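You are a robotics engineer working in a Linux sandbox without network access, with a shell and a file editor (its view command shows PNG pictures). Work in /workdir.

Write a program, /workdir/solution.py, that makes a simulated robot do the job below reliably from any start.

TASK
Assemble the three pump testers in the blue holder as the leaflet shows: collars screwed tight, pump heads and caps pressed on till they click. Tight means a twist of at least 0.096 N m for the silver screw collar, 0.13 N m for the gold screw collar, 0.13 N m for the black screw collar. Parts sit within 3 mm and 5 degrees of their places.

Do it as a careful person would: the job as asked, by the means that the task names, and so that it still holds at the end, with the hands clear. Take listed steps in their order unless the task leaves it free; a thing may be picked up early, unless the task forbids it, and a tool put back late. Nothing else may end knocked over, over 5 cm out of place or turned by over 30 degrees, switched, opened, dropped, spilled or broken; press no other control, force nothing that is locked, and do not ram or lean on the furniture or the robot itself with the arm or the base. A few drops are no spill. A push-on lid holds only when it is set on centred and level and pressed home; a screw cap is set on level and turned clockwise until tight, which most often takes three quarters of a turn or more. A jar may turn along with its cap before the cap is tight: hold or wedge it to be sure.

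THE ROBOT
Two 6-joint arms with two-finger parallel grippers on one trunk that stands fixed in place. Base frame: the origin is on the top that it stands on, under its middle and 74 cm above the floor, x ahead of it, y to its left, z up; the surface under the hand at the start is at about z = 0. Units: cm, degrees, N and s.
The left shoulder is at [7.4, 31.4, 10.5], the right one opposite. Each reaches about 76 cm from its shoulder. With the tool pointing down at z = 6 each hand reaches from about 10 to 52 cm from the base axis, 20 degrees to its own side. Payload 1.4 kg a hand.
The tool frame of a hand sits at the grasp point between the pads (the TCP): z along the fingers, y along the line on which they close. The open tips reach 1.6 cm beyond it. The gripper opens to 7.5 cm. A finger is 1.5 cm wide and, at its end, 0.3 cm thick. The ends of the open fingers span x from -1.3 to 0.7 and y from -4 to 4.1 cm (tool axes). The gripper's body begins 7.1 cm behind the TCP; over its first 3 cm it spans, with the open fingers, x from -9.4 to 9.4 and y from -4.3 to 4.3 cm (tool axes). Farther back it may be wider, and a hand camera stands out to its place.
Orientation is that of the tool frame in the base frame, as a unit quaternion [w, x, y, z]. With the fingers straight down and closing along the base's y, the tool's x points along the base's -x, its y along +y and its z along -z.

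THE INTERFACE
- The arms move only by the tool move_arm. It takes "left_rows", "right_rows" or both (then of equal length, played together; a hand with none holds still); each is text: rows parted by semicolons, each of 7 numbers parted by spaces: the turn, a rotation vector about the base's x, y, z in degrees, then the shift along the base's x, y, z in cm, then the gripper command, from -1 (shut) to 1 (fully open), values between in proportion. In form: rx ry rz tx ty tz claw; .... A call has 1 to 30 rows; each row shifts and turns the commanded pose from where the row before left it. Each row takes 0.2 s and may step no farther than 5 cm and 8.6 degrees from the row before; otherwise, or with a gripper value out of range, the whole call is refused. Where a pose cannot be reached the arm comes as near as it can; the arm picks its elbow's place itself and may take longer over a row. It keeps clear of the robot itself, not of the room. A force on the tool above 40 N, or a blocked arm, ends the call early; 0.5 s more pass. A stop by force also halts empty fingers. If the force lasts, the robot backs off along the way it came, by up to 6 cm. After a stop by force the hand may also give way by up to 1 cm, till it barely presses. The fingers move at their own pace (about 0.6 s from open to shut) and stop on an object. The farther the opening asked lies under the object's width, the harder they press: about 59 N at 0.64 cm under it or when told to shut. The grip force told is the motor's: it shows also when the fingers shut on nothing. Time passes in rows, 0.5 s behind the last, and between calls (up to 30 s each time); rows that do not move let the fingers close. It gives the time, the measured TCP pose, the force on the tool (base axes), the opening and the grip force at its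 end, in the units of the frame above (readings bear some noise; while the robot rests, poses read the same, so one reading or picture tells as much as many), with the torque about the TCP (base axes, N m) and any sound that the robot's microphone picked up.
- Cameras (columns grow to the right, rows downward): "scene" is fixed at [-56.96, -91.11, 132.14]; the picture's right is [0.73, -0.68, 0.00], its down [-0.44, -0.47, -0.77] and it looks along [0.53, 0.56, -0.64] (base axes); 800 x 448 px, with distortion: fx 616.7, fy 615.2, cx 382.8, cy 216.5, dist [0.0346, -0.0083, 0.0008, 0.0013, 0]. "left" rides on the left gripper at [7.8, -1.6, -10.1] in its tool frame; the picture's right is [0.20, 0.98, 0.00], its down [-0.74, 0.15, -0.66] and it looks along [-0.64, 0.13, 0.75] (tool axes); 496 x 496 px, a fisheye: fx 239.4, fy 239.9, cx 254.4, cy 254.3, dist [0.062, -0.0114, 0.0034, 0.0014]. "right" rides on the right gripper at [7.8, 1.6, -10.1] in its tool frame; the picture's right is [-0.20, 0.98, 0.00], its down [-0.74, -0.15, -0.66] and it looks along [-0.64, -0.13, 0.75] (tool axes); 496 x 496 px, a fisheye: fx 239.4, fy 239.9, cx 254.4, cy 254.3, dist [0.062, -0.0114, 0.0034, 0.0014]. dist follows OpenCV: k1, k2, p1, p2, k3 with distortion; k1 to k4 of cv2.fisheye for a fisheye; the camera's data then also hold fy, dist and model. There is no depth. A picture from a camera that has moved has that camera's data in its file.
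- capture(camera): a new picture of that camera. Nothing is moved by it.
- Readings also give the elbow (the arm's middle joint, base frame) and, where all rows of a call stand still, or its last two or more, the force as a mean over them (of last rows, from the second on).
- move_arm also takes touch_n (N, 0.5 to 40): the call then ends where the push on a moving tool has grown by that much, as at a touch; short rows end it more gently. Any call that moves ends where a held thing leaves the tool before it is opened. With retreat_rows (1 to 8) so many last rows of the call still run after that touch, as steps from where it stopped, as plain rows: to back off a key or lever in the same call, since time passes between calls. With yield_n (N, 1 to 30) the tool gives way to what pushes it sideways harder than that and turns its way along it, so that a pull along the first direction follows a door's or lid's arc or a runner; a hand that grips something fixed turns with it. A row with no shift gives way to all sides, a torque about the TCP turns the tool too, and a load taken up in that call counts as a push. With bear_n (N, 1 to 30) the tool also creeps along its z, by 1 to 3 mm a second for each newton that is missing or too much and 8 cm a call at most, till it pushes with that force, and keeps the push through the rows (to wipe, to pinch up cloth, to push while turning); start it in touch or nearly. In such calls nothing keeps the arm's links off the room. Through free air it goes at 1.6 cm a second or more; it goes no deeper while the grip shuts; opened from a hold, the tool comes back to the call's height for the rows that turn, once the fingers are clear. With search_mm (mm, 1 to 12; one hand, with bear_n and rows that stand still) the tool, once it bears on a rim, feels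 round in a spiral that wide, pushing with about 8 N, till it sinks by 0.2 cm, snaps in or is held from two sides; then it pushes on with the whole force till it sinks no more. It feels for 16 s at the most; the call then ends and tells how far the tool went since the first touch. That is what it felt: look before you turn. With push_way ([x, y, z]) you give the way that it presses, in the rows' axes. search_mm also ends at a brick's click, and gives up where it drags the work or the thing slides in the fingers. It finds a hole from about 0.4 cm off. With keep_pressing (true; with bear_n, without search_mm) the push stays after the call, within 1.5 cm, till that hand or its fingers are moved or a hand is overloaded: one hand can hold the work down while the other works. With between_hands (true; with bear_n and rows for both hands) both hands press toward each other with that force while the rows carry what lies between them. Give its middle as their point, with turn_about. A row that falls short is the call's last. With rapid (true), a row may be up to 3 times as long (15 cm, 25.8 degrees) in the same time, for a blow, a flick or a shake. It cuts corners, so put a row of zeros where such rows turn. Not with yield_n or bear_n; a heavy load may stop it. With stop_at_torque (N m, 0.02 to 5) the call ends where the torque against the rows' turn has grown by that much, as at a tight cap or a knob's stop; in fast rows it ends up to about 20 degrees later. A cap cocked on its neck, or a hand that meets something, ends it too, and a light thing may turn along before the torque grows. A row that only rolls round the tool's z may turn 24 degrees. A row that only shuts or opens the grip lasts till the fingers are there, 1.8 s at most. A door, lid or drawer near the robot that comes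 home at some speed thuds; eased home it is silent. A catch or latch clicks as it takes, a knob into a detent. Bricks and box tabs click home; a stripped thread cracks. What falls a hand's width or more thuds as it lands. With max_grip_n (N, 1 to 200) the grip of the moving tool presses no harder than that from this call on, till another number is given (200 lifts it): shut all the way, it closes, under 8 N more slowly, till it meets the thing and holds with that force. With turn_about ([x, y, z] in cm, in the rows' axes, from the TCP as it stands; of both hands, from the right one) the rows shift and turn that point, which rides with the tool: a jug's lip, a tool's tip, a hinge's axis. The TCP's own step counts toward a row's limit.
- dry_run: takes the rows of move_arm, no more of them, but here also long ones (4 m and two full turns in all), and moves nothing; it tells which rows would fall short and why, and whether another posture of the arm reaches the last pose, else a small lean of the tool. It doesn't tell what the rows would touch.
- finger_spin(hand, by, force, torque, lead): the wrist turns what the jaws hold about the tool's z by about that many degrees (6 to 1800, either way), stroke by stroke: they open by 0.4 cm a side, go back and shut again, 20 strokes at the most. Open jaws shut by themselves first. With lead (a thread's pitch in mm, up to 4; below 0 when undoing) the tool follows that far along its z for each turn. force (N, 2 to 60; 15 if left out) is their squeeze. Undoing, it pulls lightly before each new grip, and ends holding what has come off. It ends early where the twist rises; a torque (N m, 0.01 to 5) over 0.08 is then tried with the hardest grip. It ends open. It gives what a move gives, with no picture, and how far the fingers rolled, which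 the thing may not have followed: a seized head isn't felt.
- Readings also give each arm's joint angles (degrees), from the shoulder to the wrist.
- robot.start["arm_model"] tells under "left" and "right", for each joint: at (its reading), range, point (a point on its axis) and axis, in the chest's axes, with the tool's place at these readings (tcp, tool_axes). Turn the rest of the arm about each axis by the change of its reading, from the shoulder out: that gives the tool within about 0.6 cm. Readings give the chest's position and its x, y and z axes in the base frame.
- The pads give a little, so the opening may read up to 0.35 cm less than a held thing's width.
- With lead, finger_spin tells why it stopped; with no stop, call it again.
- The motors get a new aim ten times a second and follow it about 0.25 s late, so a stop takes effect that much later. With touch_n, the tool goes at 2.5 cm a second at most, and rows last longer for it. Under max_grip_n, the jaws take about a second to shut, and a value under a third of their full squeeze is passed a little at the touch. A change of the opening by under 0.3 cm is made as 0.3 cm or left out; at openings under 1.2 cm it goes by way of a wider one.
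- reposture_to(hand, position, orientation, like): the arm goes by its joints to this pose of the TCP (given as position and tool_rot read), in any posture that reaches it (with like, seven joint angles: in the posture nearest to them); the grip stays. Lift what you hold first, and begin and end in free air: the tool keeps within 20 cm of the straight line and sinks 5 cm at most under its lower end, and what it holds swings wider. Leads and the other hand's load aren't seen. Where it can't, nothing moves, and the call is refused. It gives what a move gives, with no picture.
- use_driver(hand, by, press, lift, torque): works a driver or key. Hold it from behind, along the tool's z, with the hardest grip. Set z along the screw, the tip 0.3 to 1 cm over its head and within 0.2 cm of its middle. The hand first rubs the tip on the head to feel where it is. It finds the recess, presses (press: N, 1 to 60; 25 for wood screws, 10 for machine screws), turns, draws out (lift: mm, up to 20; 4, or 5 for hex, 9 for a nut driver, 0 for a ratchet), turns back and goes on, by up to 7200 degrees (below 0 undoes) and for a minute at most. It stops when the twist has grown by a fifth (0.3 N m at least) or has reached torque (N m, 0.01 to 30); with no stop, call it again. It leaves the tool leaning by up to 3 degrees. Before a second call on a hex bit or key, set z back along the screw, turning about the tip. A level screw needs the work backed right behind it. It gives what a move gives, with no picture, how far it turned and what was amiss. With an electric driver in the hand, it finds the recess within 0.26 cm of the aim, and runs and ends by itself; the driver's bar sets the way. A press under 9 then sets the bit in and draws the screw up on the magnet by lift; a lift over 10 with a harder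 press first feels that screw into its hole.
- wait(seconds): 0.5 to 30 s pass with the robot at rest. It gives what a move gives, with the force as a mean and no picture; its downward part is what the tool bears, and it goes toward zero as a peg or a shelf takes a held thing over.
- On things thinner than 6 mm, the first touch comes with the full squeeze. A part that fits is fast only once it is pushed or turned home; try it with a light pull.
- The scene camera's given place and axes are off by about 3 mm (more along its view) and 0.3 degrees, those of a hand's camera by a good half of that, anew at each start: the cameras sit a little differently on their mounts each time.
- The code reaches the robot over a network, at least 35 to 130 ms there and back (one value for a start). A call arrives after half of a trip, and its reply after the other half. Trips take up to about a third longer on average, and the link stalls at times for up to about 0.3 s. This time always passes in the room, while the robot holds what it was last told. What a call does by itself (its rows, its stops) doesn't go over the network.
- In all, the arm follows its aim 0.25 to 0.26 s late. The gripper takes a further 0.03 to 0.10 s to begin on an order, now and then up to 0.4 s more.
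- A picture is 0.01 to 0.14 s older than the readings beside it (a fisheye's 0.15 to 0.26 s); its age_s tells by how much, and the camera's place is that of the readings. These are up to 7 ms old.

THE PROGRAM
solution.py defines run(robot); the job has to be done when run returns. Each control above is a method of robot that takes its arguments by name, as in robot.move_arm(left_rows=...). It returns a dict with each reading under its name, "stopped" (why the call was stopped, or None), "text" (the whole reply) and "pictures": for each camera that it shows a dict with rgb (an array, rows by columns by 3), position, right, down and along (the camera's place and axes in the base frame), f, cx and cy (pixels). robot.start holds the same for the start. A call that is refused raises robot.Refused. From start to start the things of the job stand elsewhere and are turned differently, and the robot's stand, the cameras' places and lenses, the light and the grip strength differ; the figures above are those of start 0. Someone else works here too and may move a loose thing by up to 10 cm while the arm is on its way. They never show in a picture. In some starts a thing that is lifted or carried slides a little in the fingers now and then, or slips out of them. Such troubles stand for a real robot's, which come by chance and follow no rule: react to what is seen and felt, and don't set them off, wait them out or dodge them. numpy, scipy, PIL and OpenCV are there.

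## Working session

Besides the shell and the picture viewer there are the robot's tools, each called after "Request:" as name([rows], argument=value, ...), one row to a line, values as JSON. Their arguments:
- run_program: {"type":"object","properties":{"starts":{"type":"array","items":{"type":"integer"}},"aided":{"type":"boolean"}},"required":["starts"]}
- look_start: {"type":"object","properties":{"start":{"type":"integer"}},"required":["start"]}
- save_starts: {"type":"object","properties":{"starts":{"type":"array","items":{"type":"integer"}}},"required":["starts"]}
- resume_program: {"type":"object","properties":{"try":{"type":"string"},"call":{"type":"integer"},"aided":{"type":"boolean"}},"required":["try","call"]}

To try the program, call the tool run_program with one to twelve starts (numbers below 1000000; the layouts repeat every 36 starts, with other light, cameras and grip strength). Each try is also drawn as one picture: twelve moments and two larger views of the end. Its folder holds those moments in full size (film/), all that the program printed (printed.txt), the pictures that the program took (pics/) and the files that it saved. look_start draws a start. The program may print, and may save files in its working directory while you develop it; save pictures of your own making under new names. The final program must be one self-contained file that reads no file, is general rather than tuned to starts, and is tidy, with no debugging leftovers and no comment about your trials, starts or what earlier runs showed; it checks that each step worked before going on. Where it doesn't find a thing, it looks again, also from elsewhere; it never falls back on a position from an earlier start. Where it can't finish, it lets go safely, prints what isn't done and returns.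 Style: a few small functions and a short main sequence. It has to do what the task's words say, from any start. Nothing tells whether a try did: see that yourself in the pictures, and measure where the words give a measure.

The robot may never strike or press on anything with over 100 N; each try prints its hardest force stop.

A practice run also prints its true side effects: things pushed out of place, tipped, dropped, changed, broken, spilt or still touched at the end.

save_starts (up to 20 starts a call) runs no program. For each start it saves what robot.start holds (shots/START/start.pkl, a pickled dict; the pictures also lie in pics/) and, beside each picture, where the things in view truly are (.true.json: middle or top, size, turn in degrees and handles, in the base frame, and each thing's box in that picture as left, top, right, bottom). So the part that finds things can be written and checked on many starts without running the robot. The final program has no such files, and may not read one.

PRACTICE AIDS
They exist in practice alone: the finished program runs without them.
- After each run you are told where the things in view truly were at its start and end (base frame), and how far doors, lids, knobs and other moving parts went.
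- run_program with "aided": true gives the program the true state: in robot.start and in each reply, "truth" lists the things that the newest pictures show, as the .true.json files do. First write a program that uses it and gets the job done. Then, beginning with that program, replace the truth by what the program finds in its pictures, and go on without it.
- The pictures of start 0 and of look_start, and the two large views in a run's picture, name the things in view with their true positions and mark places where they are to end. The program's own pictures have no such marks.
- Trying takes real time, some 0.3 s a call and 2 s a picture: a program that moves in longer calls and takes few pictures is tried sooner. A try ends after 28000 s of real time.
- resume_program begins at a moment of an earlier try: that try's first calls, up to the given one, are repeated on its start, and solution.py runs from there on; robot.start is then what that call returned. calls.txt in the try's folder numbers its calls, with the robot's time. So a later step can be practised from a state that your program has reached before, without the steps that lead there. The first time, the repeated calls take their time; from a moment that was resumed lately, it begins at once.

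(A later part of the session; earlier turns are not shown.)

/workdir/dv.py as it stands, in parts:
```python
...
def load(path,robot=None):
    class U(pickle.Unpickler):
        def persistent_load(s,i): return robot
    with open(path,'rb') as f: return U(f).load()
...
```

```bash
cd /workdir && cat src/d_parts.py; cat dev_solution.py; cat tr.py; ls runs/055_start1044; wc -l runs/055_start1044/calls.txt; head -5 runs/055_start1044/calls.txt | cut -c1-300
```

```text
# ---------------------------------------------------------------- the parts

KINDS = ("bottle", "pump", "collar", "head", "cap")
SMALL = ("collar", "head")
NECK_HEIGHT, FLANGE, SOCKET = 1.5, 0.15, 0.28


def circle(radius, z):
    """Points round a level circle, with its directions there."""
    R = turn(2, np.linspace(0, 2 * np.pi, int(8 * radius) + 8, endpoint=False))
    return np.stack([radius * R[..., 0] + z * UP, R[..., 1]], 1)


@dataclass(frozen=True)
class Grasp:
    """Where on a part's axis the fingers close and on what width; a twist makes them close along that axis."""
    height: float
    width: float
    twist: float = 0.0
    roll: float = 0.0
    short: float = 0.0  # by how much they stop short, to pinch with their very ends
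    aside: float = 0.0  # by how much they stay aside, to pinch with their edges


@dataclass(eq=False)
class Part:
    """A part with its pose: z runs up its axis from its seat, x points to its label or nozzle."""
    kind: str
    tester: Tester
    p: np.ndarray = None
    R: np.ndarray = None
    sureness: float = 0.0  # how sure it is which way the labels or the open end face
    missed: tuple = ()  # the places at which it has gone missing, the latest first
    fell: bool = False
    engaged: bool = False  # it is on its thread or half pressed on, and must not be lifted
    turned: float = 0.0  # how far it has been screwed on
    done: bool = False

    def __str__(self):
        return f"{self.tester.bottle} {self.kind}"

    def sections(self):
        """Rows (radius, bottom, top) up the axis; a bottle's first is square."""
        t = self.tester
        return {"bottle": [(t.width / 2, 0, t.height - NECK_HEIGHT), (t.neck / 2, t.height - NECK_HEIGHT, t.height)],
                "pump": [(0.15, 2.7 - t.pump_length, -2), (0.5, -2, 0), (t.neck / 2 - 0.05, 0, FLANGE),
                         (0.57, FLANGE, 1.5), (0.25, 1.5, 2.7)],
                "collar": [(t.collar / 2 + 0.15, 0, 0.5), (t.collar / 2, 0.5, 1.8)],
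                "head": [(t.head / 2, 0, 1.6)],
                "cap": [(t.collar / 2 + 0.22, 0, 5)]}[self.kind]

    def rings(self):
        """Rows (radius, height) of the circles that show on it besides its sections' rims."""
        t, r = self.tester, self.sections()[0][0]
        return {"bottle": [(t.neck / 2 - 0.33, t.height)], "pump": [], "collar": [(0.66, 1.8), (t.neck / 2 + 0.05, 0)],
                "head": [(SOCKET, 0)], "cap": [(r, 0.95), (r - 0.27, 5)]}[self.kind]

    @property
    def middle(self):
        return self.p + self.R[:, 2] * (self.sections()[0][1] + self.sections()[-1][2]) / 2

    @property
    def on_table(self):
        return self.toppled or self.middle[2] < (self.tester.height / 2 + 0.3 if self.kind == "bottle" else 3)

    @property
    def toppled(self):
        return self.kind == "bottle" and self.R[2, 2] < 0.95

    @property
    def lying(self):
        """Its axes when it lies on its side, where a flange props up one end."""
        return turn(1, {"pump": 84, "collar": 98}.get(self.kind, 90) * DEG)

    def covers(self, points, margin):
        """Which points (in its own frame) lie within it, or less than a margin outside."""
        inside = np.zeros(points.shape[:-1], bool)
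        for k, (r, foot, top) in enumerate(self.sections()):
            out = np.abs(points[..., :2]).max(-1) if (self.kind, k) == ("bottle", 0) else norm(points[..., :2])
            inside |= (out < r + margin) & (points[..., 2] > foot - margin) & (points[..., 2] < top + margin)
        return inside

    def marks(self, eye):
        """Points on the edges that it shows to an eye, and the directions of these edges."""
        eye = (eye - self.p) @ self.R
        rows = [circle(r, z) for r, z in self.rings()]
        for k, (r, foot, top) in enumerate(self.sections()):
            heights = np.linspace(foot, top, int(2 * (top - foot)) + 3)[1:-1]
            if (self.kind, k) == ("bottle", 0):
                rows += [outline(rectangle(-r, r, -r, r, z), [6] * 4)[:, :2] for z in (foot, top)]
                sides = grid((0.05 - r, r - 0.05), (0.05 - r, r - 0.05))
            else:
                rows += [circle(r, foot), circle(r, top)]
                a = np.arctan2(eye[1], eye[0]) + vec(-1, 1) * np.arccos(min(r / norm(eye[:2]), 1))
                sides = r * np.c_[np.cos(a), np.sin(a)]
            rows.append([((*side, z), UP) for side in sides for z in heights])
        points, ways = np.vstack(rows).transpose(1, 0, 2)
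        rays = points + np.geomspace(0.1, 9, 14)[:, None, None] * unit(eye - points)
        shown = ~self.covers(rays, -0.02).any(0)
        return points[shown] @ self.R.T + self.p, ways[shown] @ self.R.T

    def patches(self, eye):
        """Its paints, each with points that show this paint to an eye."""
        t, r = self.tester, self.sections()[0][0]
        rings = {"bottle": [(t.bottle, 0.6 * r, 1), (t.bottle, 0.4 * r, t.height - 1.2)],
                 "pump": [(t.colour, 0.3, 0.8), ("silver", 0.3, -1)],
                 "collar": [(t.colour, 0.65 * r, 0.6), (t.colour, 0.8 * r, 1.6)],
                 "head": [(t.colour, 0.45 * r, 0.6), (t.colour, 0.45 * r, 1.4)],
                 "cap": [(t.colour, r, 0.45), ("silver", 0.6 * r, 2.7)]}[self.kind]
        for paint, radius, z in rings:
            ring = circle(radius, 0)[:, 0] @ self.R.T
            facing = ring[np.argsort(ring @ (self.p - eye))[:7]] if radius == r else ring
            yield paint, self.p + self.R[:, 2] * z + facing

    def stances(self, upset):
        """The ways in which it may rest on the table: as it was laid out, or after a fall."""
        lying = list(turn(2, np.arange(0, 360, 20) * DEG) @ self.lying)
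        standing = list(turn(2, np.arange(0, 90, 15) * DEG)) if self.kind == "bottle" else [np.eye(3)]
        if not upset:
            return lying if self.kind == "cap" else standing
        return lying if self.kind == "pump" else lying + standing + [turn(0, np.pi)]

    def next_stances(self):
        """The ways in which it may be set down. Let go at a slant, a small part tips onto its foot or its side."""
        upright = np.eye(3)
        nearest = min([upright, self.lying, turn(1, np.pi)], key=lambda R: abs(R[2, 2] - self.R[2, 2]))
        if self.kind in SMALL and self.fell:
            return [nearest, *turn(1, vec(22, 22 if self.R[2, 2] > -0.5 else 112) * DEG)]
        if self.toppled:
            return [upright, self.lying, turn(0, np.pi / 2)]
        return {"pump": [self.lying], "cap": [nearest, nearest, upright, self.lying]}.get(self.kind, [upright])

    def resting(self, spot, R):
        """A copy that rests on the table with its middle (a pump: with its flange) over a spot."""
        r, foot, top = np.array(self.sections()).T
        height = np.max(r * norm(R[:2, 2]) - np.minimum(foot * R[2, 2], top * R[2, 2]))
        centre = 0 if self.kind == "pump" else top[-1] / 2
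        return Part(self.kind, self.tester, vec(*spot[:2] - R[:2, 2] * centre, height), R)

    def over(self, spot):
        """A copy, shifted level till its middle is over a spot."""
        return self.moved(sideways((spot - self.middle) * vec(1, 1, 0)))

    def go(self, other):
        self.p, self.R = other.p, other.R

    def lost(self, why, fell=False):
        """Forgets its pose; gives the trouble to raise."""
        self.missed, self.fell, self.p = (self.middle, *self.missed), fell, None
        self.sureness, self.engaged, self.turned, self.done = 0.0, False, 0.0, False
        return Trouble(f"the {self} {why}")

    def eludes(self, why):
        """Gives the trouble to raise when it cannot be taken; a toppled one may have shifted, and has to be found anew."""
        return self.lost(why, fell=True) if self.toppled else Trouble(f"the {self} {why}")

    def placed(self, p, R):
        """A copy, taken from one frame into another."""
        return Part(self.kind, self.tester, p + R @ self.p, R @ self.R)

    def moved(self, motion):
        """A copy, shifted and turned about its middle."""
        R = exp(motion[3:])
        return Part(self.kind, self.tester, self.middle + motion[:3] + R @ (self.p - self.middle), R @ self.R)

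    def solids(self):
        solids = [post(0, 0, r, top, foot) for r, foot, top in self.sections()]
        if self.kind == "bottle":
            solids[0] = Solid(solids[0].centre, solids[0].half + solids[0].radius * vec(1, 1, 0))
        return [solid.moved(self.p, self.R) for solid in solids]

    def balls(self):
        """Balls (x, y, z, radius) that cover it."""
        wide = 1.3 if self.kind == "bottle" else 1
        return np.array([(*self.p + self.R[:, 2] * z, r * wide) for r, foot, top in self.sections()
                         for z in np.linspace(foot + 0.6 * r, top - 0.3 * r, int((top - foot) / 1.2) + 1)])

    def grasps(self):
        """The ways in which fingers can hold it; the first serves for seating it."""
        t, wide, rolls = self.tester, 2 * self.sections()[0][0], (-13 * DEG, 13 * DEG)
        return {"bottle": [Grasp(t.height - 3.2, wide), Grasp(t.height - 0.35, t.neck), Grasp(t.height - 2.3, wide),
                           Grasp(t.height / 2 - 1.2, wide), Grasp(0.9, wide)], "pump": [Grasp(1.35, 1.14)],
                "collar": [Grasp(1.55, t.collar), Grasp(1.4, t.collar, short=0.3, aside=0.4), Grasp(0.3, wide)] + [
                    Grasp(1.7, t.collar, roll=roll) for roll in rolls],
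                "head": [Grasp(1.1, wide), Grasp(0.9, wide, short=0.4), Grasp(0.9, wide, short=0.35, aside=0.45)] + [
                    Grasp(1.45, wide, roll=roll) for roll in rolls],
                "cap": [Grasp(3.6, wide), Grasp(2, wide), Grasp(2.5, 5, twist=np.pi / 2)]}[self.kind]

    def seated(self, cell):
        """A copy at its place in the finished tester."""
        t = self.tester
        mouth = POCKET_FLOOR + t.height
        z = {"bottle": POCKET_FLOOR, "pump": mouth, "collar": mouth - 1.3, "head": mouth + 1.8, "cap": mouth - 0.9}[self.kind]
        p, R = cell.frame()
        return Part(self.kind, t, p + R @ vec(0, t.pocket_y, z), R)

    def gates(self):
        """Rows (height above its seat, free drop below, play) of the edges on which it may catch on its way down."""
        return {"bottle": [(HOLDER_TOP - POCKET_FLOOR, 1.6, 0.18)],
                "pump": [(self.tester.pump_length - 2.7, 3.8, 0.6), (2, 2, 0.2)],
                "collar": [(2.7, 1.1, 0.5), (1.5, 0.9, 0.18)], "head": [(0.8, 0.7, 0.2)],
                "cap": [(4.3, 1.2, 0.6), (1.45, 1.2, 0.19)]}[self.kind]

    def ledge(self):
        """How far aside of its seat it is sure to land on what stands there, and at what height above the seat."""
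        return {"bottle": (0.7, HOLDER_TOP - POCKET_FLOOR), "collar": (self.tester.collar / 2 - 0.05, 3.93),
                "head": (0.6, 0.8), "cap": (self.tester.collar / 2 - 0.1, 4.3)}[self.kind]

    @property
    def rise(self):
        """How far above this place it is clear of what holds it."""
        seated = {"bottle": 5, "pump": self.tester.pump_length - 1.2, "collar": 5.3, "head": 2.4, "cap": 5.8}[self.kind]
        return 4 if self.on_table and self.kind != "bottle" else seated

    def racked(self, cell):
        """A copy of a pump at its place in the rack."""
        p, R = cell.frame()
        return Part(self.kind, self.tester, p + R @ vec(RACK_X, self.tester.rack_y, RACK_TOP), R)
import sys;sys.path.insert(0,'/workdir')
import core,tr
run=tr.guard(core.run)
"""dev tracing of core"""
import sys,time,pickle,copy,traceback,io
import numpy as np, core, dv, aid
from core import *
np.set_printoptions(linewidth=200,suppress=True,precision=2)
G=dict(cell=None,robot=None,shots=[],out=None)
def P(*a):
    r=G['robot']
    if G['out'] is None: G['out']=open('trace.txt','w')
    print(f'[{r.n} {r.clock:.0f}]',*a,file=G['out'],flush=True)
def B(*a):
    P(*a); print(f'[{G["robot"].n} {G["robot"].clock:.0f}]',*a,flush=True)
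def caller(k=2): return sys._getframe(k).f_code.co_name
def off():
    T=G['robot'].truth; c=G['cell']
    if 'off' not in G and 'short dip tube pump' in T and c.leaflet is not None: G['off']=aid.true_holder(T)-c.holder*vec(1,1,0)
    return G.get('off',np.zeros(3))
def terr(part,R=None):
    x=G['robot'].truth.get(aid.name(part))
    if not x or part.p is None: return ''
    d=np.array(x['centre'])-off()-part.middle
    s=f'T-B {d}'
    if R is not None: s+=f' (along {d@unit(np.cross(UP,R[:,1])):.2f} across {d@R[:,1]:.2f})'
    return s+f' tilt {x["tilt"]}/{np.degrees(np.arccos(np.clip(part.R[2,2],-1,1))):.0f}'+(' OLD' if x['n']<G['robot'].n-1 else '')
def wrap(owner,name,after=None,before=None):
    if 'db' in sys.modules: return
    f=getattr(owner,name)
    def g(*a,**k):
        c=caller()
        if before: before(c,*a,**k)
        r=f(*a,**k)
        if after: after(c,r,*a,**k)
        return r
    setattr(owner,name,g)
def light(cell):
    c=copy.copy(cell); c.views=[]; b=io.BytesIO(); dv.P(b).dump(c); return b.getvalue()
def a_look(c,v,arm):
    v.n=G['robot'].n
    G['shots'].append(dict(n=v.n,caller=c,cell=light(G['cell']),arm=arm.name,view={k:x for k,x in v.__dict__.items() if k not in('rgb','arm')},truth=copy.deepcopy(G['robot'].truth),off=off(),part=G.get('part')))
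    P('look',c,arm.name)
wrap(Arm,'look',a_look)
FIT=core.fit
def a_fit(c,r,part,view,ranges,steps,hiding=()):
    if c in('orient','refined') or not hasattr(view,'n'): return
    R=view.arm.pose()[1]; d=r[0].middle-part.middle
    P(f'  fit {c} {part} score {r[1]:.2f} paint {paint_fit(r[0],view):.2f} moved {d} rot {log(r[0].R@part.R.T)/DEG}',terr(r[0],R))
wrap(core,'fit',a_fit)
wrap(core,'orient',lambda c,r,cell,part,views:part.kind in('bottle','cap') and P(f'  orient {part} {part.sureness:.1f}'))
wrap(Arm,'settle',lambda c,r,arm,p,R,*a:P(f'   settle {c} {p} miss {arm.miss(p,R)[:3]} rot {arm.miss(p,R)[3:]/DEG} lines {G.pop("lines",0)} bias {arm.bias/DEG}'))
def a_line(c,r,arm,p,R,pace=0,force=0,*a,**k):
    if c=='settle': G['lines']=G.get('lines',0)+1
    elif c!='lower': P(f'   line {c} {p} f {force} miss {arm.miss(p,R)[:3]} rot {arm.miss(p,R)[3:]/DEG} F {arm.force} w {arm.width}',arm.reply.get('heard',''))
wrap(Arm,'line',a_line)
wrap(Arm,'push',lambda c,r,arm,p,R,force:P(f'   push {c} f {force} at {arm.pose()[0]} miss {arm.miss(p,R)[:3]} rot {arm.miss(p,R)[3:]/DEG} F {arm.force} w {arm.width}',arm.reply.get('heard','')))
wrap(Arm,'travel',lambda c,r,arm,p,R,s:P(f'   travel {arm.name} {p} miss {arm.miss(p,R)[:3]} q {arm.motors/DEG}'))
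wrap(Arm,'grip',lambda c,r,arm,*a:P(f'   grip {c} {a} w {arm.width} f {arm.reply[arm.name+"_finger_force"]}'))
def a_orbit(c,r,arm,axis,p,R,a,b,force=0,**o):
    T=turn(2,b); m=arm.miss(axis+T@(p-axis),T@R)
    P(f'    orbit {b/DEG:.0f} lag {(arm.aim-arm.motors-arm.bias)[5]*10:.2f} Mz {arm.moment[2]:.2f} miss {m[:3]} rot {m[3:]/DEG} F {arm.force} w {arm.width}')
wrap(Arm,'orbit',a_orbit)
def a_seen(c,r,cell,view,part):
    e=core.fit_holder(cell,view,np.repeat([0.3*DEG,0.2],3))[1]
    R=view.arm.pose()[1]; L=np.array([unit(np.cross(UP,R[:,1])),R[:,1],UP]); extra=''
    if 0:
        b=[x for x in cell.parts if x.kind=='bottle' and x.tester is part.tester][0]; b=b.placed(r.p-part.p,np.eye(3))
        f,sc=FIT(b,view,[sideways(0.4*L[0]),sideways(0.4*L[1])],(9,9),cell.furniture()+[s for x in cell.parts if x.tester is part.tester and x.kind==part.kind for s in x.solids()])
        extra=f'bottlefit {L@(f.p-b.p)} {sc:.2f}'
    G['as_seen']=r
    P(f'  as_seen {c} shift {L@(r.p-part.p)} edges {len(e)}',extra)
wrap(core,'as_seen',a_seen)
def b_pick(c,cell,part,m):
    G['part']=cell.parts.index(part); G['hops']=0; G['t']=G['robot'].clock
    n=G['robot'].n; dv.save(dict(cell=light(cell),n=n,truth=G['robot'].truth,off=off()),f'ck_{n}.pkl'); save()
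    P(f'PICK {part} {m.arm.name} at {part.middle} grasp {part.grasps().index(m.grasp)} pitch {m.pitch/DEG:.0f} spin {m.spin/DEG:.0f} score {m.score:.2f}','RELAY '+str(m.goal.middle) if m.goal.on_table else '',terr(part))
wrap(core,'pick',before=b_pick)
def rel(arm):
    part=arm.part; x=G['robot'].truth.get(aid.name(part))
    if not x: return ''
    R=arm.pose()[1]; L=np.array([unit(np.cross(UP,R[:,1])),R[:,1],UP])
    return f'TRUE {L@(np.array(x["centre"])-off()-part.seated(G["cell"]).middle)} tilt {x["tilt"]}'+(' OLD' if x['n']<G['robot'].n-1 else '')
def off_of(arm,goal):
    R=arm.pose()[1]; d=arm.part.p-goal.p
    return np.array([unit(np.cross(UP,R[:,1])),R[:,1],UP])@d
def a_peck(c,r,arm,goal,gate,drop):
    d=off_of(arm,goal); ok=d[2]<gate-drop/2; G['hops']+=not ok
    P(f'  PECK {goal} gate {gate:.2f} -> {d[2]-gate:.2f} {ok} at {off_of(arm,G["seen"])[:2]}',rel(arm))
wrap(core,'peck',a_peck)
wrap(core,'feel_in',before=lambda c,cell,arm,goal,*a:G.update(seen=goal))
def a_gauge(c,r,cell,arm,goal):
    G['e']=(r.p-G['as_seen'].p)[2]; P(f'  GAUGE {goal} e {G["e"]:.2f}',rel(arm))
wrap(core,'gauge',a_gauge)
wrap(core,'stack_lean',lambda c,r,cell,view,goal,seen:P('  lean',hand_axes(view.arm,goal)@r/DEG))
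wrap(Arm,'regain',before=lambda c,arm:arm.adrift and P('   REGAIN',c,(arm.aim-arm.motors-arm.bias)/DEG))
wrap(core,'press',before=lambda c,arm,part:P('  PRESS strength',arm.strength(arm.joints()[None],arm.width)))
def a_insert(c,r,cell,arm,goal):
    G['sum']=G.get('sum',[])+['!']*(not r)
    P(f'  INSERTED {goal} {r} {arm.name} e {G.pop("e",0):.2f} at {off_of(arm,G["as_seen"])} hops {G["hops"]}',rel(arm))
wrap(core,'goes_in',a_insert)
wrap(core,"lower",lambda c,r,arm,goal,floor,*a:P(f'   lower {c} -> {r:.2f} at {off_of(arm,goal)} F {arm.force}',rel(arm)))
wrap(core,'measure_hold',lambda c,r,cell,arm,part,b:P(f'  HOLD {part} held {arm.held.p}',terr(part,arm.pose()[1])))
wrap(core,'has_slid',lambda c,r,cell,arm,**k:P('  SLID' if r else '  still',c,arm.part,terr(arm.part,arm.pose()[1])))
def a_coax(c,r,arm,goal,gate,drop):
    G['coax']=G.get('coax',0)+1; P(f'  COAX {goal} gate {gate:.2f} -> {r[1]:.2f} {r[1]>drop/2} at {off_of(arm,G["seen"])[:2]}',rel(arm))
wrap(core,'coax',a_coax)
wrap(core,'leave',lambda c,r,cell,part,move:r<1 and P('  leave',part,r,move.index))
def a_seat(c,r,cell,arm,part):
    P(f'DONE {part} hops {G["hops"]} time {G["robot"].clock-G["t"]:.0f}',terr(part))
    G.setdefault('sum',[]).append(f'{part.tester.bottle[0]}{part.kind[:2]}{G["hops"]}')
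wrap(core,'seat',a_seat)
wrap(core,'search',before=lambda c,cell,part:P('SEARCH',part),after=lambda c,r,cell,part:P('FOUND',part,part.middle,terr(part)))
def a_explore(c,r,cell):
    P('holder',cell.holder,'off',off(),'leaflet',cell.leaflet,len(cell.views))
    for p in cell.parts: P('  ',p,None if p.p is None else p.middle,terr(p),'%.1f'%p.sureness)
wrap(core,'explore',a_explore)
wrap(Cell,'__init__',lambda c,r,cell,robot:G.update(cell=cell))
class Abort(Exception): pass
def cprint(*a):
    B(*a); G['troubles']=G.get('troubles',0)+a[0].startswith('Trying')
    if G['troubles']>G.get('most',9) or G['robot'].clock>4600: raise Abort
if 'db' not in sys.modules: core.print=cprint
def save(): pickle.dump(G['shots'],open('shots.pkl','wb'))
def guard(f):
    def run(robot):
        robot=G['robot']=dv.Spy(robot); robot.say=P; t=time.process_time()
        try: f(robot)
        except Abort: B('DEV ABORT')
        except Exception: traceback.print_exc(file=sys.stdout)
        finally: dv.dump(robot); save(); B(*G.get('sum',[]),'cpu %.0f'%(time.process_time()-t))
    return run
def unlight(b,robot=None):
    class U(pickle.Unpickler):
        def persistent_load(s,i): return robot
    return U(io.BytesIO(b)).load()
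def resume(path,robot):
    d=dv.load(path); robot.n=d['n']; robot.truth=d['truth']; G['off']=d['off']; G['cell']=unlight(d['cell'],robot); return G['cell']
calls.txt
film
film.png
pics
printed.txt
solution.py
1239 runs/055_start1044/calls.txt
1 1.6 s move_arm
2 3.6 s move_arm
3 6.7 s move_arm
4 7.8 s wait
5 8.0 s capture
```

```bash
cd /workdir && ls runs/055_start1044/pics | grep png | tail -70 | tr '\n' ' '; cat mont.py; cat dv.py | head -60
```

```text
214_left.png 222_left.png 227_left.png 232_left.png 238_left.png 243_left.png 258_left.png 267_left.png 271_left.png 280_left.png 285_left.png 289_left.png 307_left.png 316_left.png 320_left.png 327_left.png 332_left.png 336_left.png 347_left.png 350_left.png 358_left.png 365_left.png 369_left.png 375_left.png 381_left.png 385_left.png 395_left.png 399_left.png 407_left.png 414_left.png 418_left.png 425_left.png 430_left.png 434_left.png 446_left.png 449_left.png 458_left.png 466_left.png 470_left.png 475_left.png 480_left.png 484_left.png 570_left.png 574_left.png 580_left.png 585_left.png 589_left.png 671_left.png 675_left.png 683_left.png 688_left.png 692_left.png 786_left.png 791_left.png 797_left.png 805_left.png 832_left.png 838_left.png 845_left.png 877_left.png 883_left.png 891_left.png 933_left.png 939_left.png 944_left.png 949_left.png 963_left.png 975_left.png 993_left.png 998_left.png import cv2,sys,numpy as np
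def mont(files,out,cols=3,scale=1.0,rot=False):
    ims=[]
    for f in files:
        im=cv2.imread(f) if isinstance(f,str) else f
        if rot: im=im[::-1,::-1].copy()
        im=cv2.resize(im,None,fx=scale,fy=scale,interpolation=cv2.INTER_CUBIC if scale>1 else cv2.INTER_AREA)
        if isinstance(f,str): cv2.putText(im,f.split('/')[-1][:-4],(3,14),0,0.5,(0,255,255),1)
        ims.append(im)
    h=max(i.shape[0] for i in ims);w=max(i.shape[1] for i in ims)
    ims=[cv2.copyMakeBorder(i,0,h-i.shape[0],0,w-i.shape[1],0) for i in ims]
    while len(ims)%cols: ims.append(np.zeros_like(ims[0]))
    cv2.imwrite(out,np.vstack([np.hstack(ims[r:r+cols]) for r in range(0,len(ims),cols)]))
if __name__=='__main__':
    mont(sys.argv[5:],sys.argv[1],int(sys.argv[2]),float(sys.argv[3]),sys.argv[4]=='r')
"""dev helpers: spy on the robot, checkpoints"""
import pickle, io, time, os, numpy as np
class Spy:
    def __init__(s, robot):
        s.robot=robot; s.start=robot.start; s.Refused=robot.Refused; s.n=0; s.log=[]; s.truth={}; s.clock=0; s.say=print
        s.note(robot.start)
    def note(s,r):
        t=r.get('truth')
        if t:
            for x in (t['things'] if isinstance(t,dict) else t): s.truth[x['name']]=dict(x,n=s.n)
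        if 'clock' in r: s.clock=r['clock']
    def __getattr__(s,name):
        if name.startswith('__'): raise AttributeError(name)
        f=getattr(s.robot,name)
        def call(**k):
            r=f(**k); s.n+=1; s.note(r)
            s.log.append(dict(n=s.n,name=name,args=k,r={a:b for a,b in r.items() if a!='pictures'}))
            if name=='dry_run': 'every row' in r['text'] or s.say('  dry',r['text'][:110])
            elif name!='capture':
                odd=[l for l in r['text'].split('\n') if l.strip() and not l.startswith(('left_','right_','chest','clock')) and 'joints allow' not in l and not l.startswith('stops so far')]
                if odd or r['stopped']: s.say('  !!','|'.join(odd),'| stopped:',r['stopped'])
            return r
        return call
class P(pickle.Pickler):
    def persistent_id(s,o): return 'robot' if isinstance(o,Spy) else None
    def reducer_override(s,o):
        if isinstance(o,np.ndarray) and o.dtype==np.float32 and o.ndim==3 and o.shape[2]==3 and o.shape[0]>400:
            import cv2
            return unpng,(cv2.imencode('.png',o.astype(np.uint8))[1].tobytes(),)
        return NotImplemented
def unpng(b):
    import cv2
    return cv2.imdecode(np.frombuffer(b,np.uint8),1).astype(np.float32)
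def save(obj,path):
    with open(path,'wb') as f: P(f).dump(obj)
def load(path,robot=None):
    class U(pickle.Unpickler):
        def persistent_load(s,i): return robot
    with open(path,'rb') as f: return U(f).load()
def checkpoint(cell,name,**extra):
    r=cell.robot
    save(dict(cell=cell,n=r.n,truth=r.truth,**extra),f'ck_{name}.pkl')
    print(f'CHECKPOINT {name} call {r.n} clock {r.clock}',flush=True)
def restore(path,robot):
    d=load(path,robot); robot.n=d['n']; robot.truth=d['truth']; return d
def dump(robot): pickle.dump(robot.log,open('log.pkl','wb'))
```

```bash
cd /workdir && ls runs/055_start1044/pics | grep png | sort -n | tail -40 | tr '\n' ' '; P=runs/055_start1044/pics; python mont.py v/m.png 4 0.7 n $(ls $P | grep png | sort -n | awk -F_ '$1>930 && $1<1200' | sed "s#^#$P/#" | head -16)
```

```text
805_left.png 832_left.png 838_left.png 845_left.png 877_left.png 883_left.png 891_left.png 933_left.png 939_left.png 944_left.png 949_left.png 963_left.png 975_left.png 993_left.png 998_left.png 1004_left.png 1009_left.png 1022_left.png 1030_left.png 1045_left.png 1057_left.png 1070_left.png 1083_left.png 1097_left.png 1110_left.png 1123_left.png 1137_left.png 1149_left.png 1164_left.png 1177_left.png 1195_left.png 1208_left.png 1222_left.png 1230_left.png 1239_left.png 1244_left.png 1249_left.png 1264_left.png 1279_left.png 1293_left.png 
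```

View /workdir/v/m.png

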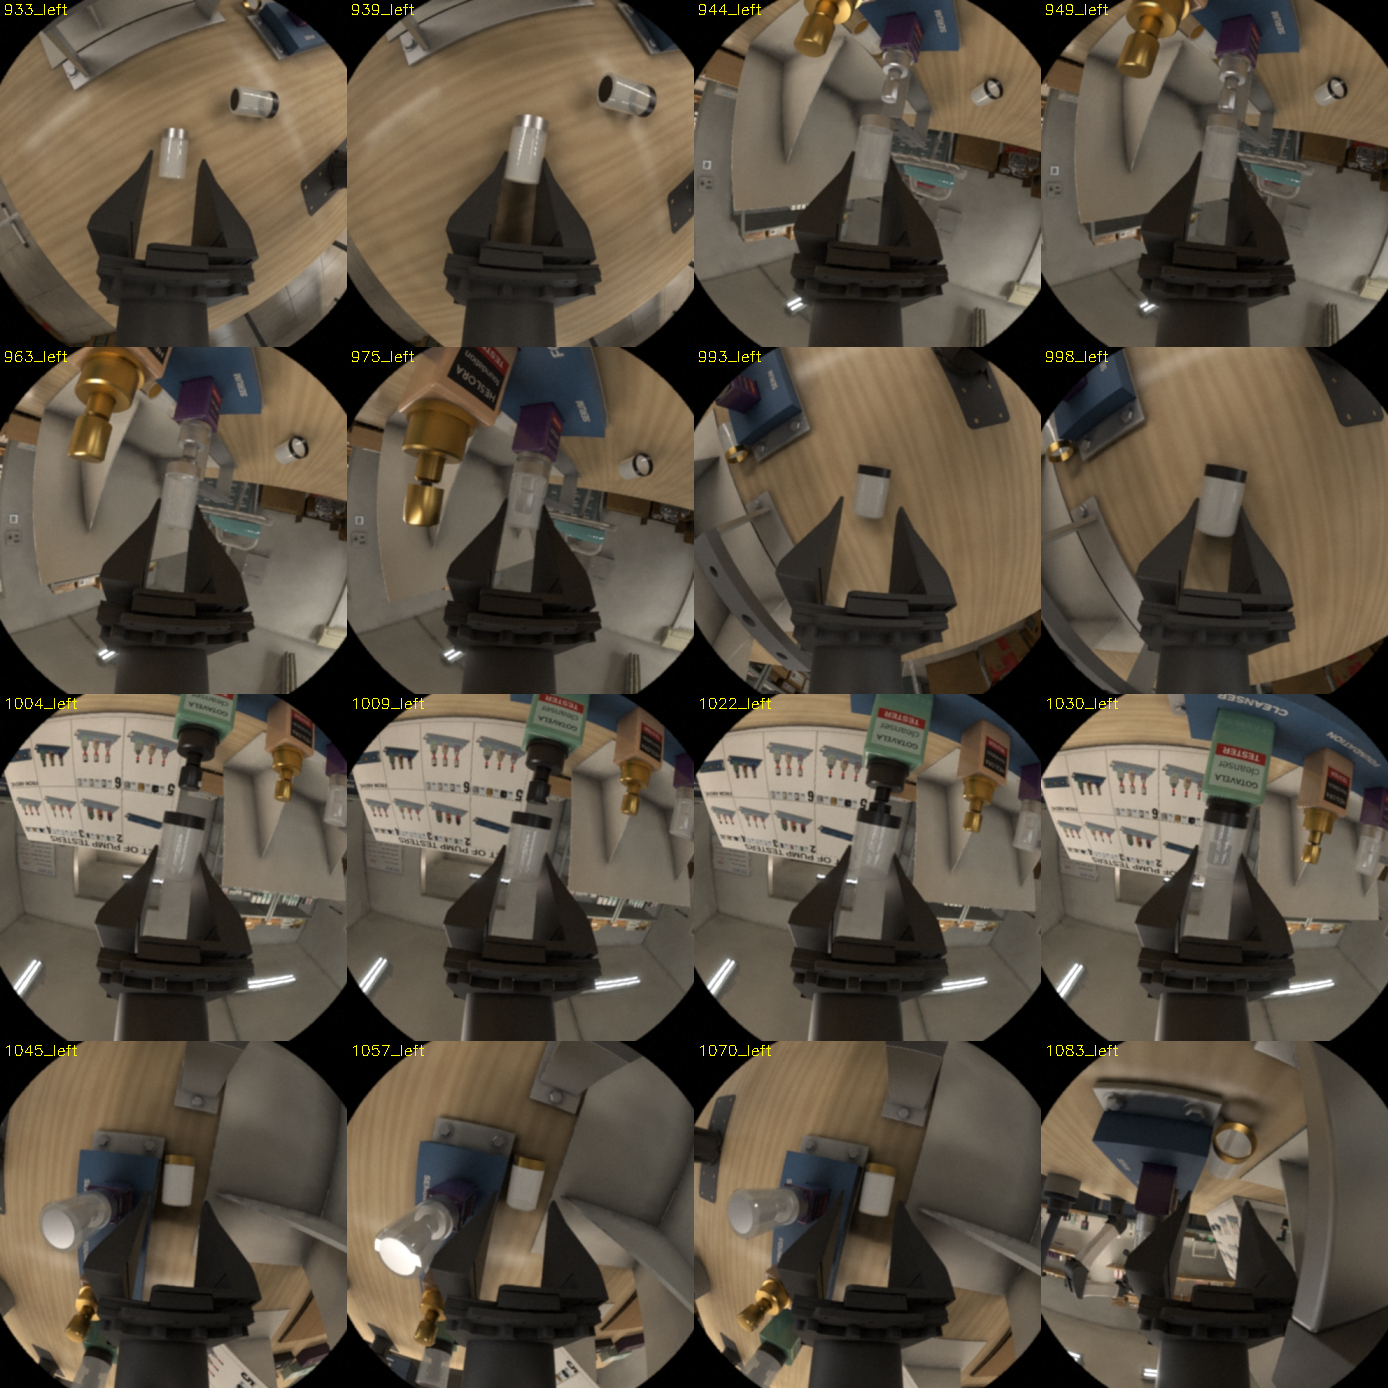

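```bash
cd /workdir && P=runs/055_start1044/pics; python mont.py v/m.png 4 0.7 n $(ls $P | grep png | sort -n | awk -F_ '$1>1090' | sed "s#^#$P/#" | head -16); ls $P | grep png | sort -n | head -30 | tr '\n' ' '; ls shots | tr '\n' ' '; python - <<'E'
import json,glob
for s in ['0','36','72']:
  for f in glob.glob(f'/workdir/shots/{s}/**/*scene*.true.json',recursive=True):
    d=json.load(open(f)); 
    for x in (d['things'] if isinstance(d,dict) else d):
        if 'cap' in x['name'] or 'holder' in x['name']: print(s,x['name'],x.get('centre'),x.get('top'),x.get('turn'))
E
```

```text
000_left.png 000_right.png 000_scene.png 006_left.png 009_right.png 017_left.png 022_left.png 026_left.png 031_left.png 036_left.png 040_left.png 046_left.png 050_left.png 055_left.png 060_left.png 065_left.png 070_left.png 075_left.png 080_left.png 088_right.png 093_right.png 097_right.png 102_right.png 107_right.png 111_right.png 116_right.png 121_right.png 125_right.png 130_right.png 134_right.png 0 1 10 11 12 13 14 15 16 17 18 19 2 20 21 22 23 24 25 26 27 28 29 3 30 31 32 33 34 35 4 5 6 7 8 9 0 silver rimmed cap [22.1, 54.2, 1.4] None None
0 gold rimmed cap [37.5, 29.1, 1.6] None None
0 black rimmed cap [38.0, 17.4, 1.8] None None
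```

View /workdir/v/m.png

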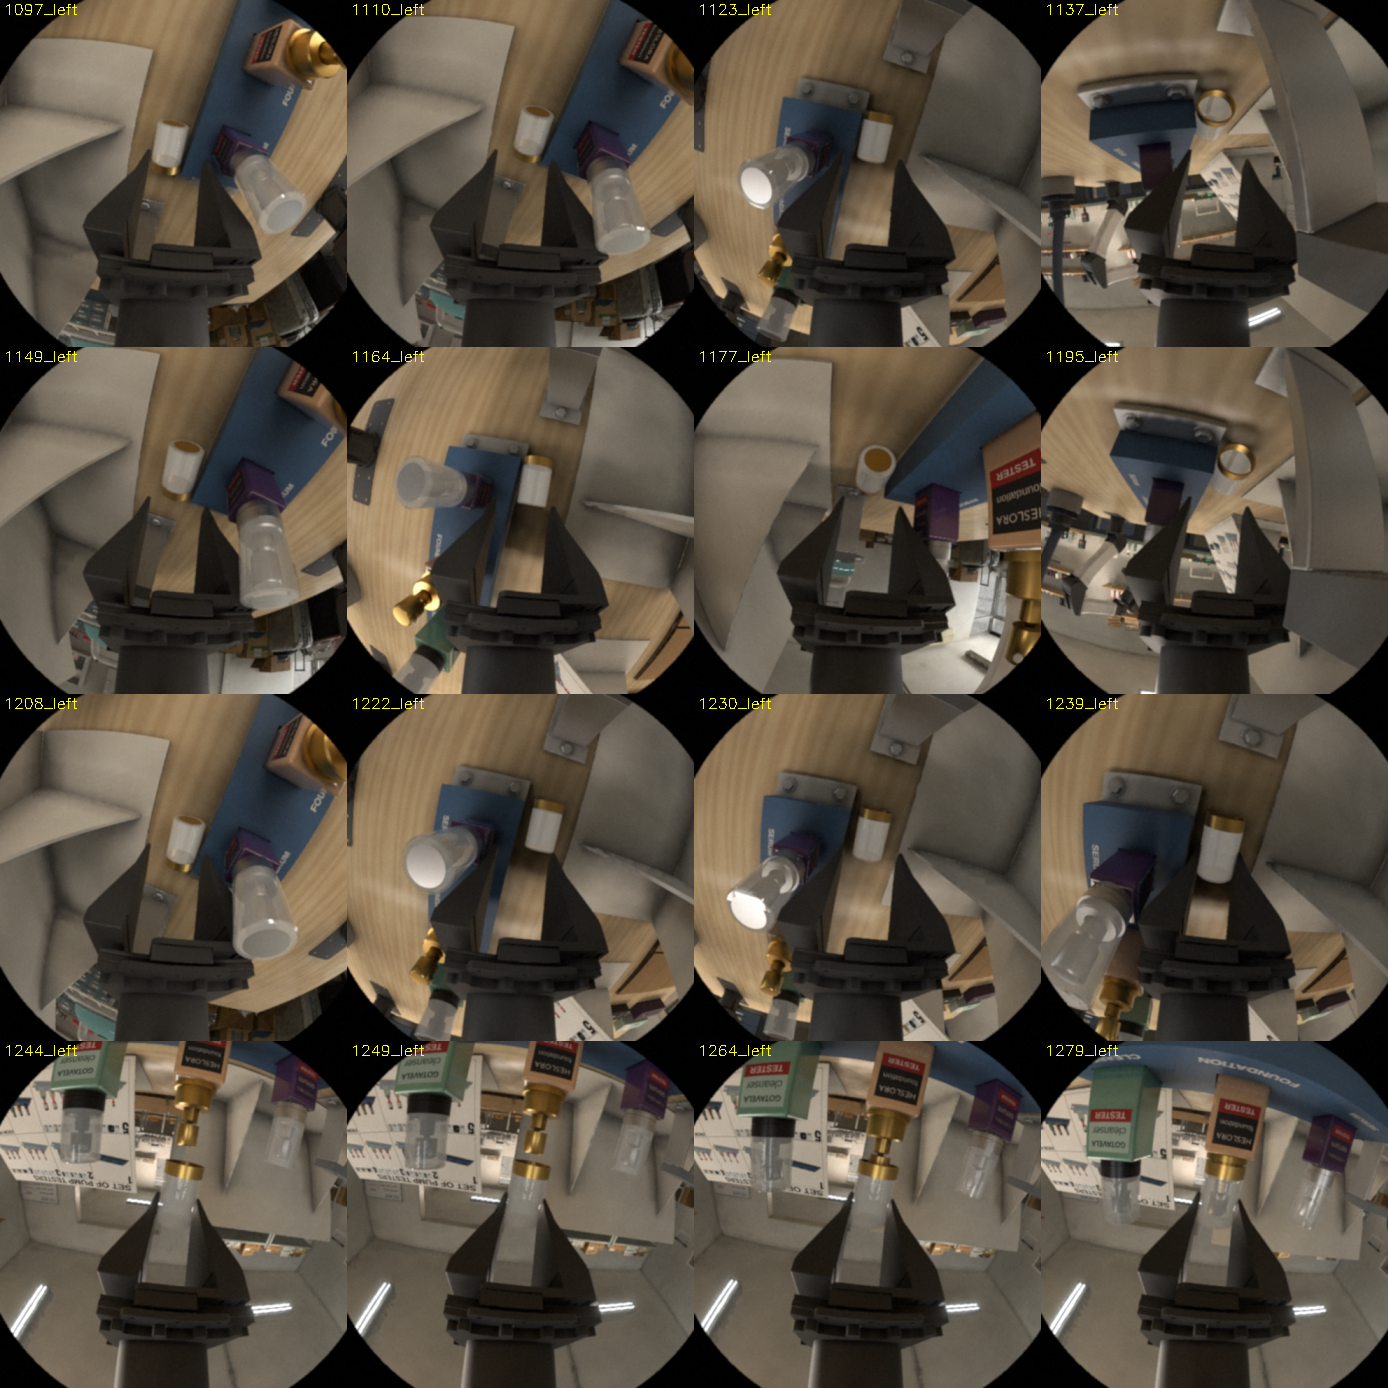

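```bash
cd /workdir && P=runs/055_start1044/pics; python mont.py v/m.png 4 0.7 n $P/{017,022,026,031,036,040,046,050,055,060,065,070,075,080}_left.png $P/{214,222}_left.png; cat shots/0/pics/000_scene.true.json | python -c "
import json,sys
d=json.load(sys.stdin)
for x in (d['things'] if isinstance(d,dict) else d): print({k:v for k,v in x.items() if k!='box'})"
```

```text
{'name': 'serum tester bottle', 'centre': [17.2, -17.8, 4.1], 'size': [3.0, 3.0, 8.2], 'yaw': -126.0, 'tilt': 0, 'foot_top_z': [0.0, 8.2]}
{'name': 'short dip tube pump', 'centre': [38.0, 43.0, 8.5], 'size': [1.7, 1.7, 9.9], 'yaw': -90.0, 'tilt': 0, 'foot_top_z': [3.5, 13.4]}
{'name': 'foundation tester bottle', 'centre': [7.9, 9.1, 4.6], 'size': [3.5, 3.5, 9.2], 'yaw': -122.0, 'tilt': 0, 'foot_top_z': [0.0, 9.2]}
{'name': 'medium dip tube pump', 'centre': [38.0, 55.0, 8.0], 'size': [2.0, 2.0, 10.9], 'yaw': -90.0, 'tilt': 0, 'foot_top_z': [2.5, 13.4]}
{'name': 'cleanser tester bottle', 'centre': [20.6, 11.1, 5.3], 'size': [4.2, 4.2, 10.6], 'yaw': -100.0, 'tilt': 0, 'foot_top_z': [0.0, 10.6]}
{'name': 'long dip tube pump', 'centre': [38.0, 49.0, 7.3], 'size': [2.3, 2.3, 12.3], 'yaw': -90.0, 'tilt': 0, 'foot_top_z': [1.1, 13.4]}
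{'name': 'silver screw collar', 'centre': [38.8, 7.8, 0.9], 'size': [2.8, 2.7, 1.8], 'yaw': -180.0, 'tilt': 0, 'foot_top_z': [0.0, 1.8]}
{'name': 'silver pump head', 'centre': [16.7, 20.6, 0.8], 'size': [1.5, 1.5, 1.6], 'yaw': 100.0, 'tilt': 0, 'foot_top_z': [0.0, 1.6]}
{'name': 'silver rimmed cap', 'centre': [22.1, 54.2, 1.4], 'size': [2.9, 2.9, 5.0], 'yaw': 144.0, 'tilt': 90, 'foot_top_z': [0.0, 2.9]}
{'name': 'gold screw collar', 'centre': [39.2, -12.5, 0.9], 'size': [3.1, 3.0, 1.8], 'yaw': -171.0, 'tilt': 0, 'foot_top_z': [0.0, 1.8]}
{'name': 'gold pump head', 'centre': [15.1, 15.8, 0.8], 'size': [1.6, 1.6, 1.6], 'yaw': 45.0, 'tilt': 0, 'foot_top_z': [0.0, 1.6]}
{'name': 'gold rimmed cap', 'centre': [37.5, 29.1, 1.6], 'size': [3.2, 3.2, 5.0], 'yaw': -85.0, 'tilt': 90, 'foot_top_z': [0.0, 3.2]}
{'name': 'black screw collar', 'centre': [26.8, -7.7, 0.9], 'size': [3.4, 3.3, 1.8], 'yaw': 69.0, 'tilt': 0, 'foot_top_z': [0.0, 1.8]}
{'name': 'black pump head', 'centre': [13.0, 45.3, 0.8], 'size': [1.8, 1.8, 1.6], 'yaw': -45.0, 'tilt': 0, 'foot_top_z': [0.0, 1.6]}
{'name': 'black rimmed cap', 'centre': [38.0, 17.4, 1.8], 'size': [3.5, 3.5, 5.0], 'yaw': -8.0, 'tilt': 90, 'foot_top_z': [-0.6, 4.1]}
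{'name': 'tester leaflet', 'centre': [54.1, -11.0, 13.3], 'size': [42.0, 19.3, 26.5], 'yaw': -88.0, 'tilt': 0, 'foot_top_z': [0.0, 26.5]}
```

View /workdir/v/m.png

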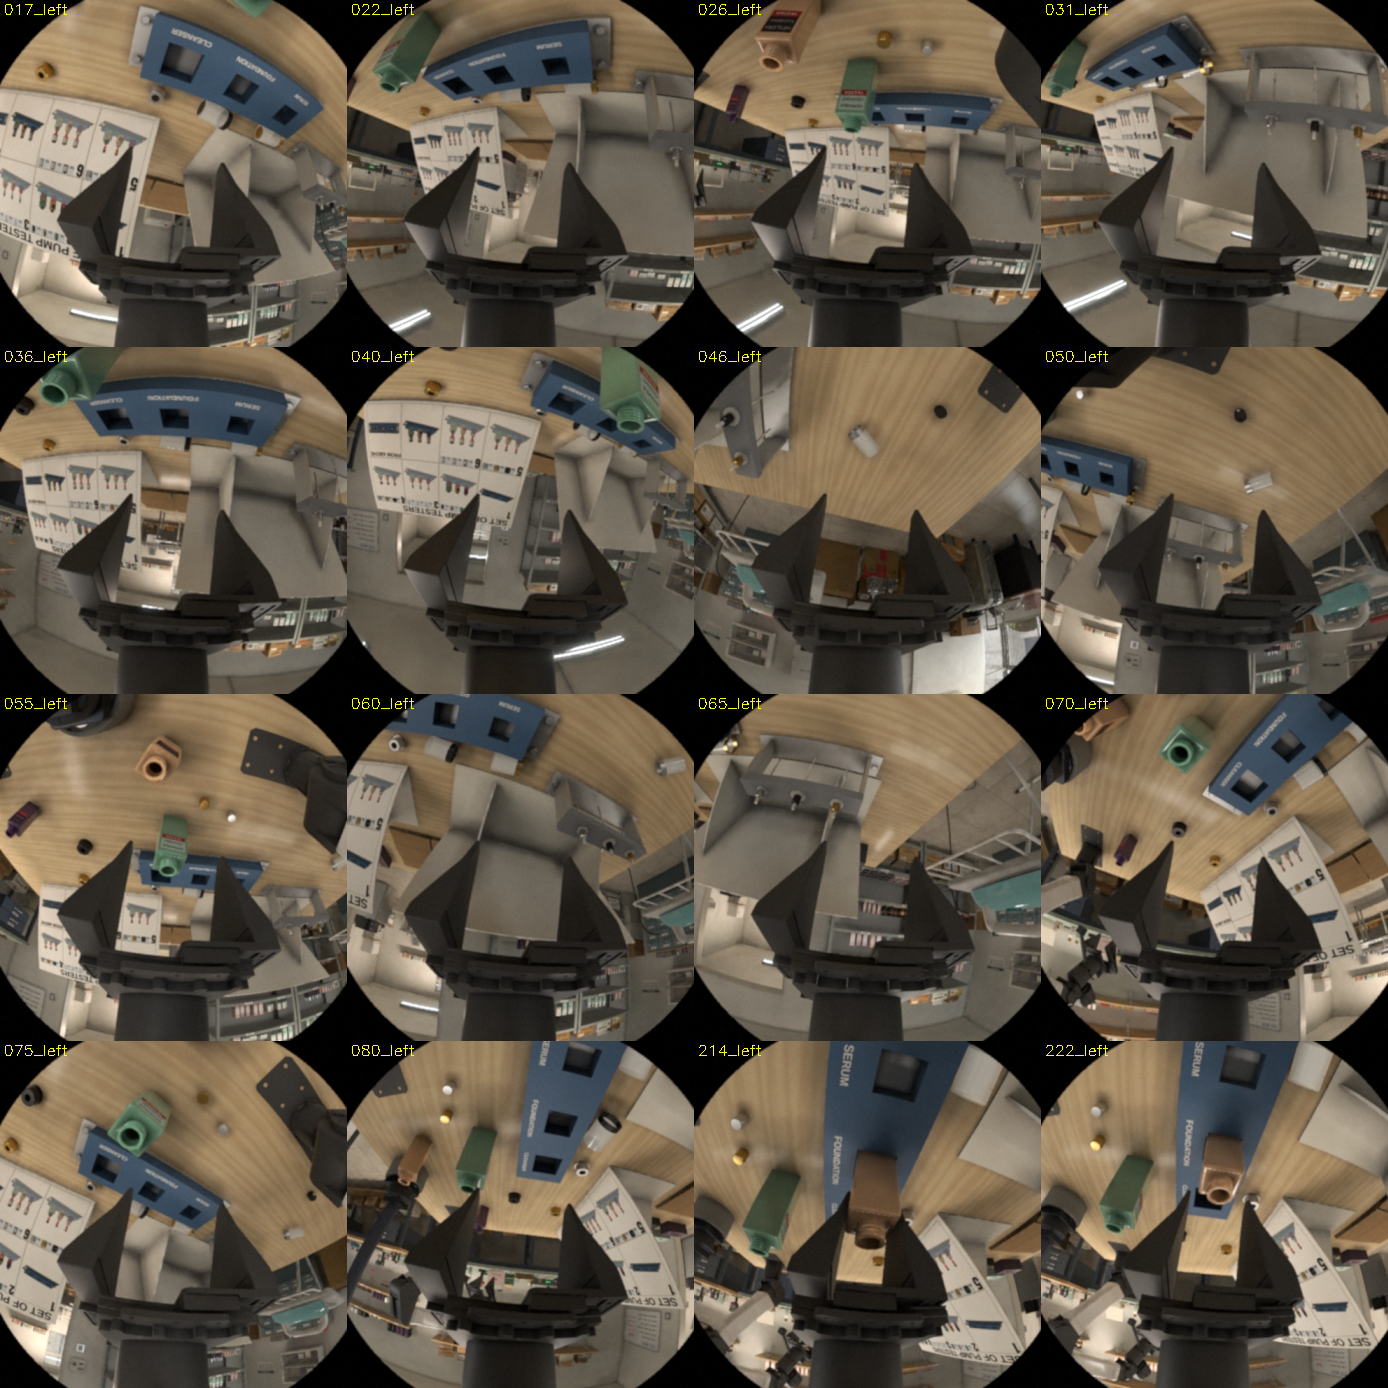

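```bash
cd /workdir && for d in runs/*; do s=${d##*start}; if [ $((10#$s % 36)) = 0 ]; then echo "== $d"; [ -f $d/trace.txt ] && grep -E "PICK foundation cap|Trying.*foundation cap" $d/trace.txt | cut -c1-220; [ -f $d/trace.txt ] || grep -c . $d/printed.txt; fi; done 2>/dev/null | tail -60
```

```text
== runs/003_start0
53
== runs/005_start0
6
== runs/031_start72
[98 142] PICK foundation cap left at [37.25 29.11  1.59] grasp 2 pitch -90 spin 210 score 0.26 RELAY [17.67 -1.76  1.59] T-B [ 0.02 -0.15  0.01] tilt 90/90
[917 1508] PICK foundation cap right at [17.48 -1.9   1.59] grasp 0 pitch 55 spin 22 score 0.95  T-B [-0.71 -0.14  0.01] tilt 90/90
[1060 1773] Trying again: the foundation cap does not click.
[1063 1776] PICK foundation cap left at [31.54 17.57 11.58] grasp 0 pitch 55 spin 0 score 1.00  T-B [-0.17  0.39 -0.08] tilt 0/1
== runs/033_start72
[98 145] PICK foundation cap left at [37.25 29.14  1.59] grasp 2 pitch -90 spin 210 score 0.25 RELAY [ 30.55 -16.34   1.59] T-B [-0.   -0.15  0.01] tilt 90/90
[998 1698] PICK foundation cap right at [ 30.48 -16.38   1.59] grasp 0 pitch 65 spin 60 score 0.70  T-B [-0.63 -0.53  0.01] tilt 90/90
[1242 2131] Trying again: the foundation cap does not click.
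[1245 2137] PICK foundation cap left at [31.35 17.89 11.45] grasp 0 pitch 15 spin 0 score 1.00  T-B [0.   0.1  0.05] tilt 0/0
== runs/041_start108
[128 152] PICK foundation cap left at [37.   28.81  1.6 ] grasp 2 pitch -90 spin 210 score 0.16 RELAY [20.28 40.71  1.6 ] T-B [0.24 0.1  0.  ] tilt 90/90
[1071 1666] PICK foundation cap left at [20.4  40.72  1.6 ] grasp 0 pitch 65 spin 45 score 0.77  T-B [ 0.35 -0.11  0.  ] tilt 90/90
== runs/044_start144
== runs/047_start180
[124 139] PICK foundation cap left at [37.  28.9  1.6] grasp 2 pitch -90 spin 210 score 0.07 RELAY [25.53 43.98  1.59] T-B [0.17 0.1  0.  ] tilt 90/90
== runs/055_start1044
19
```

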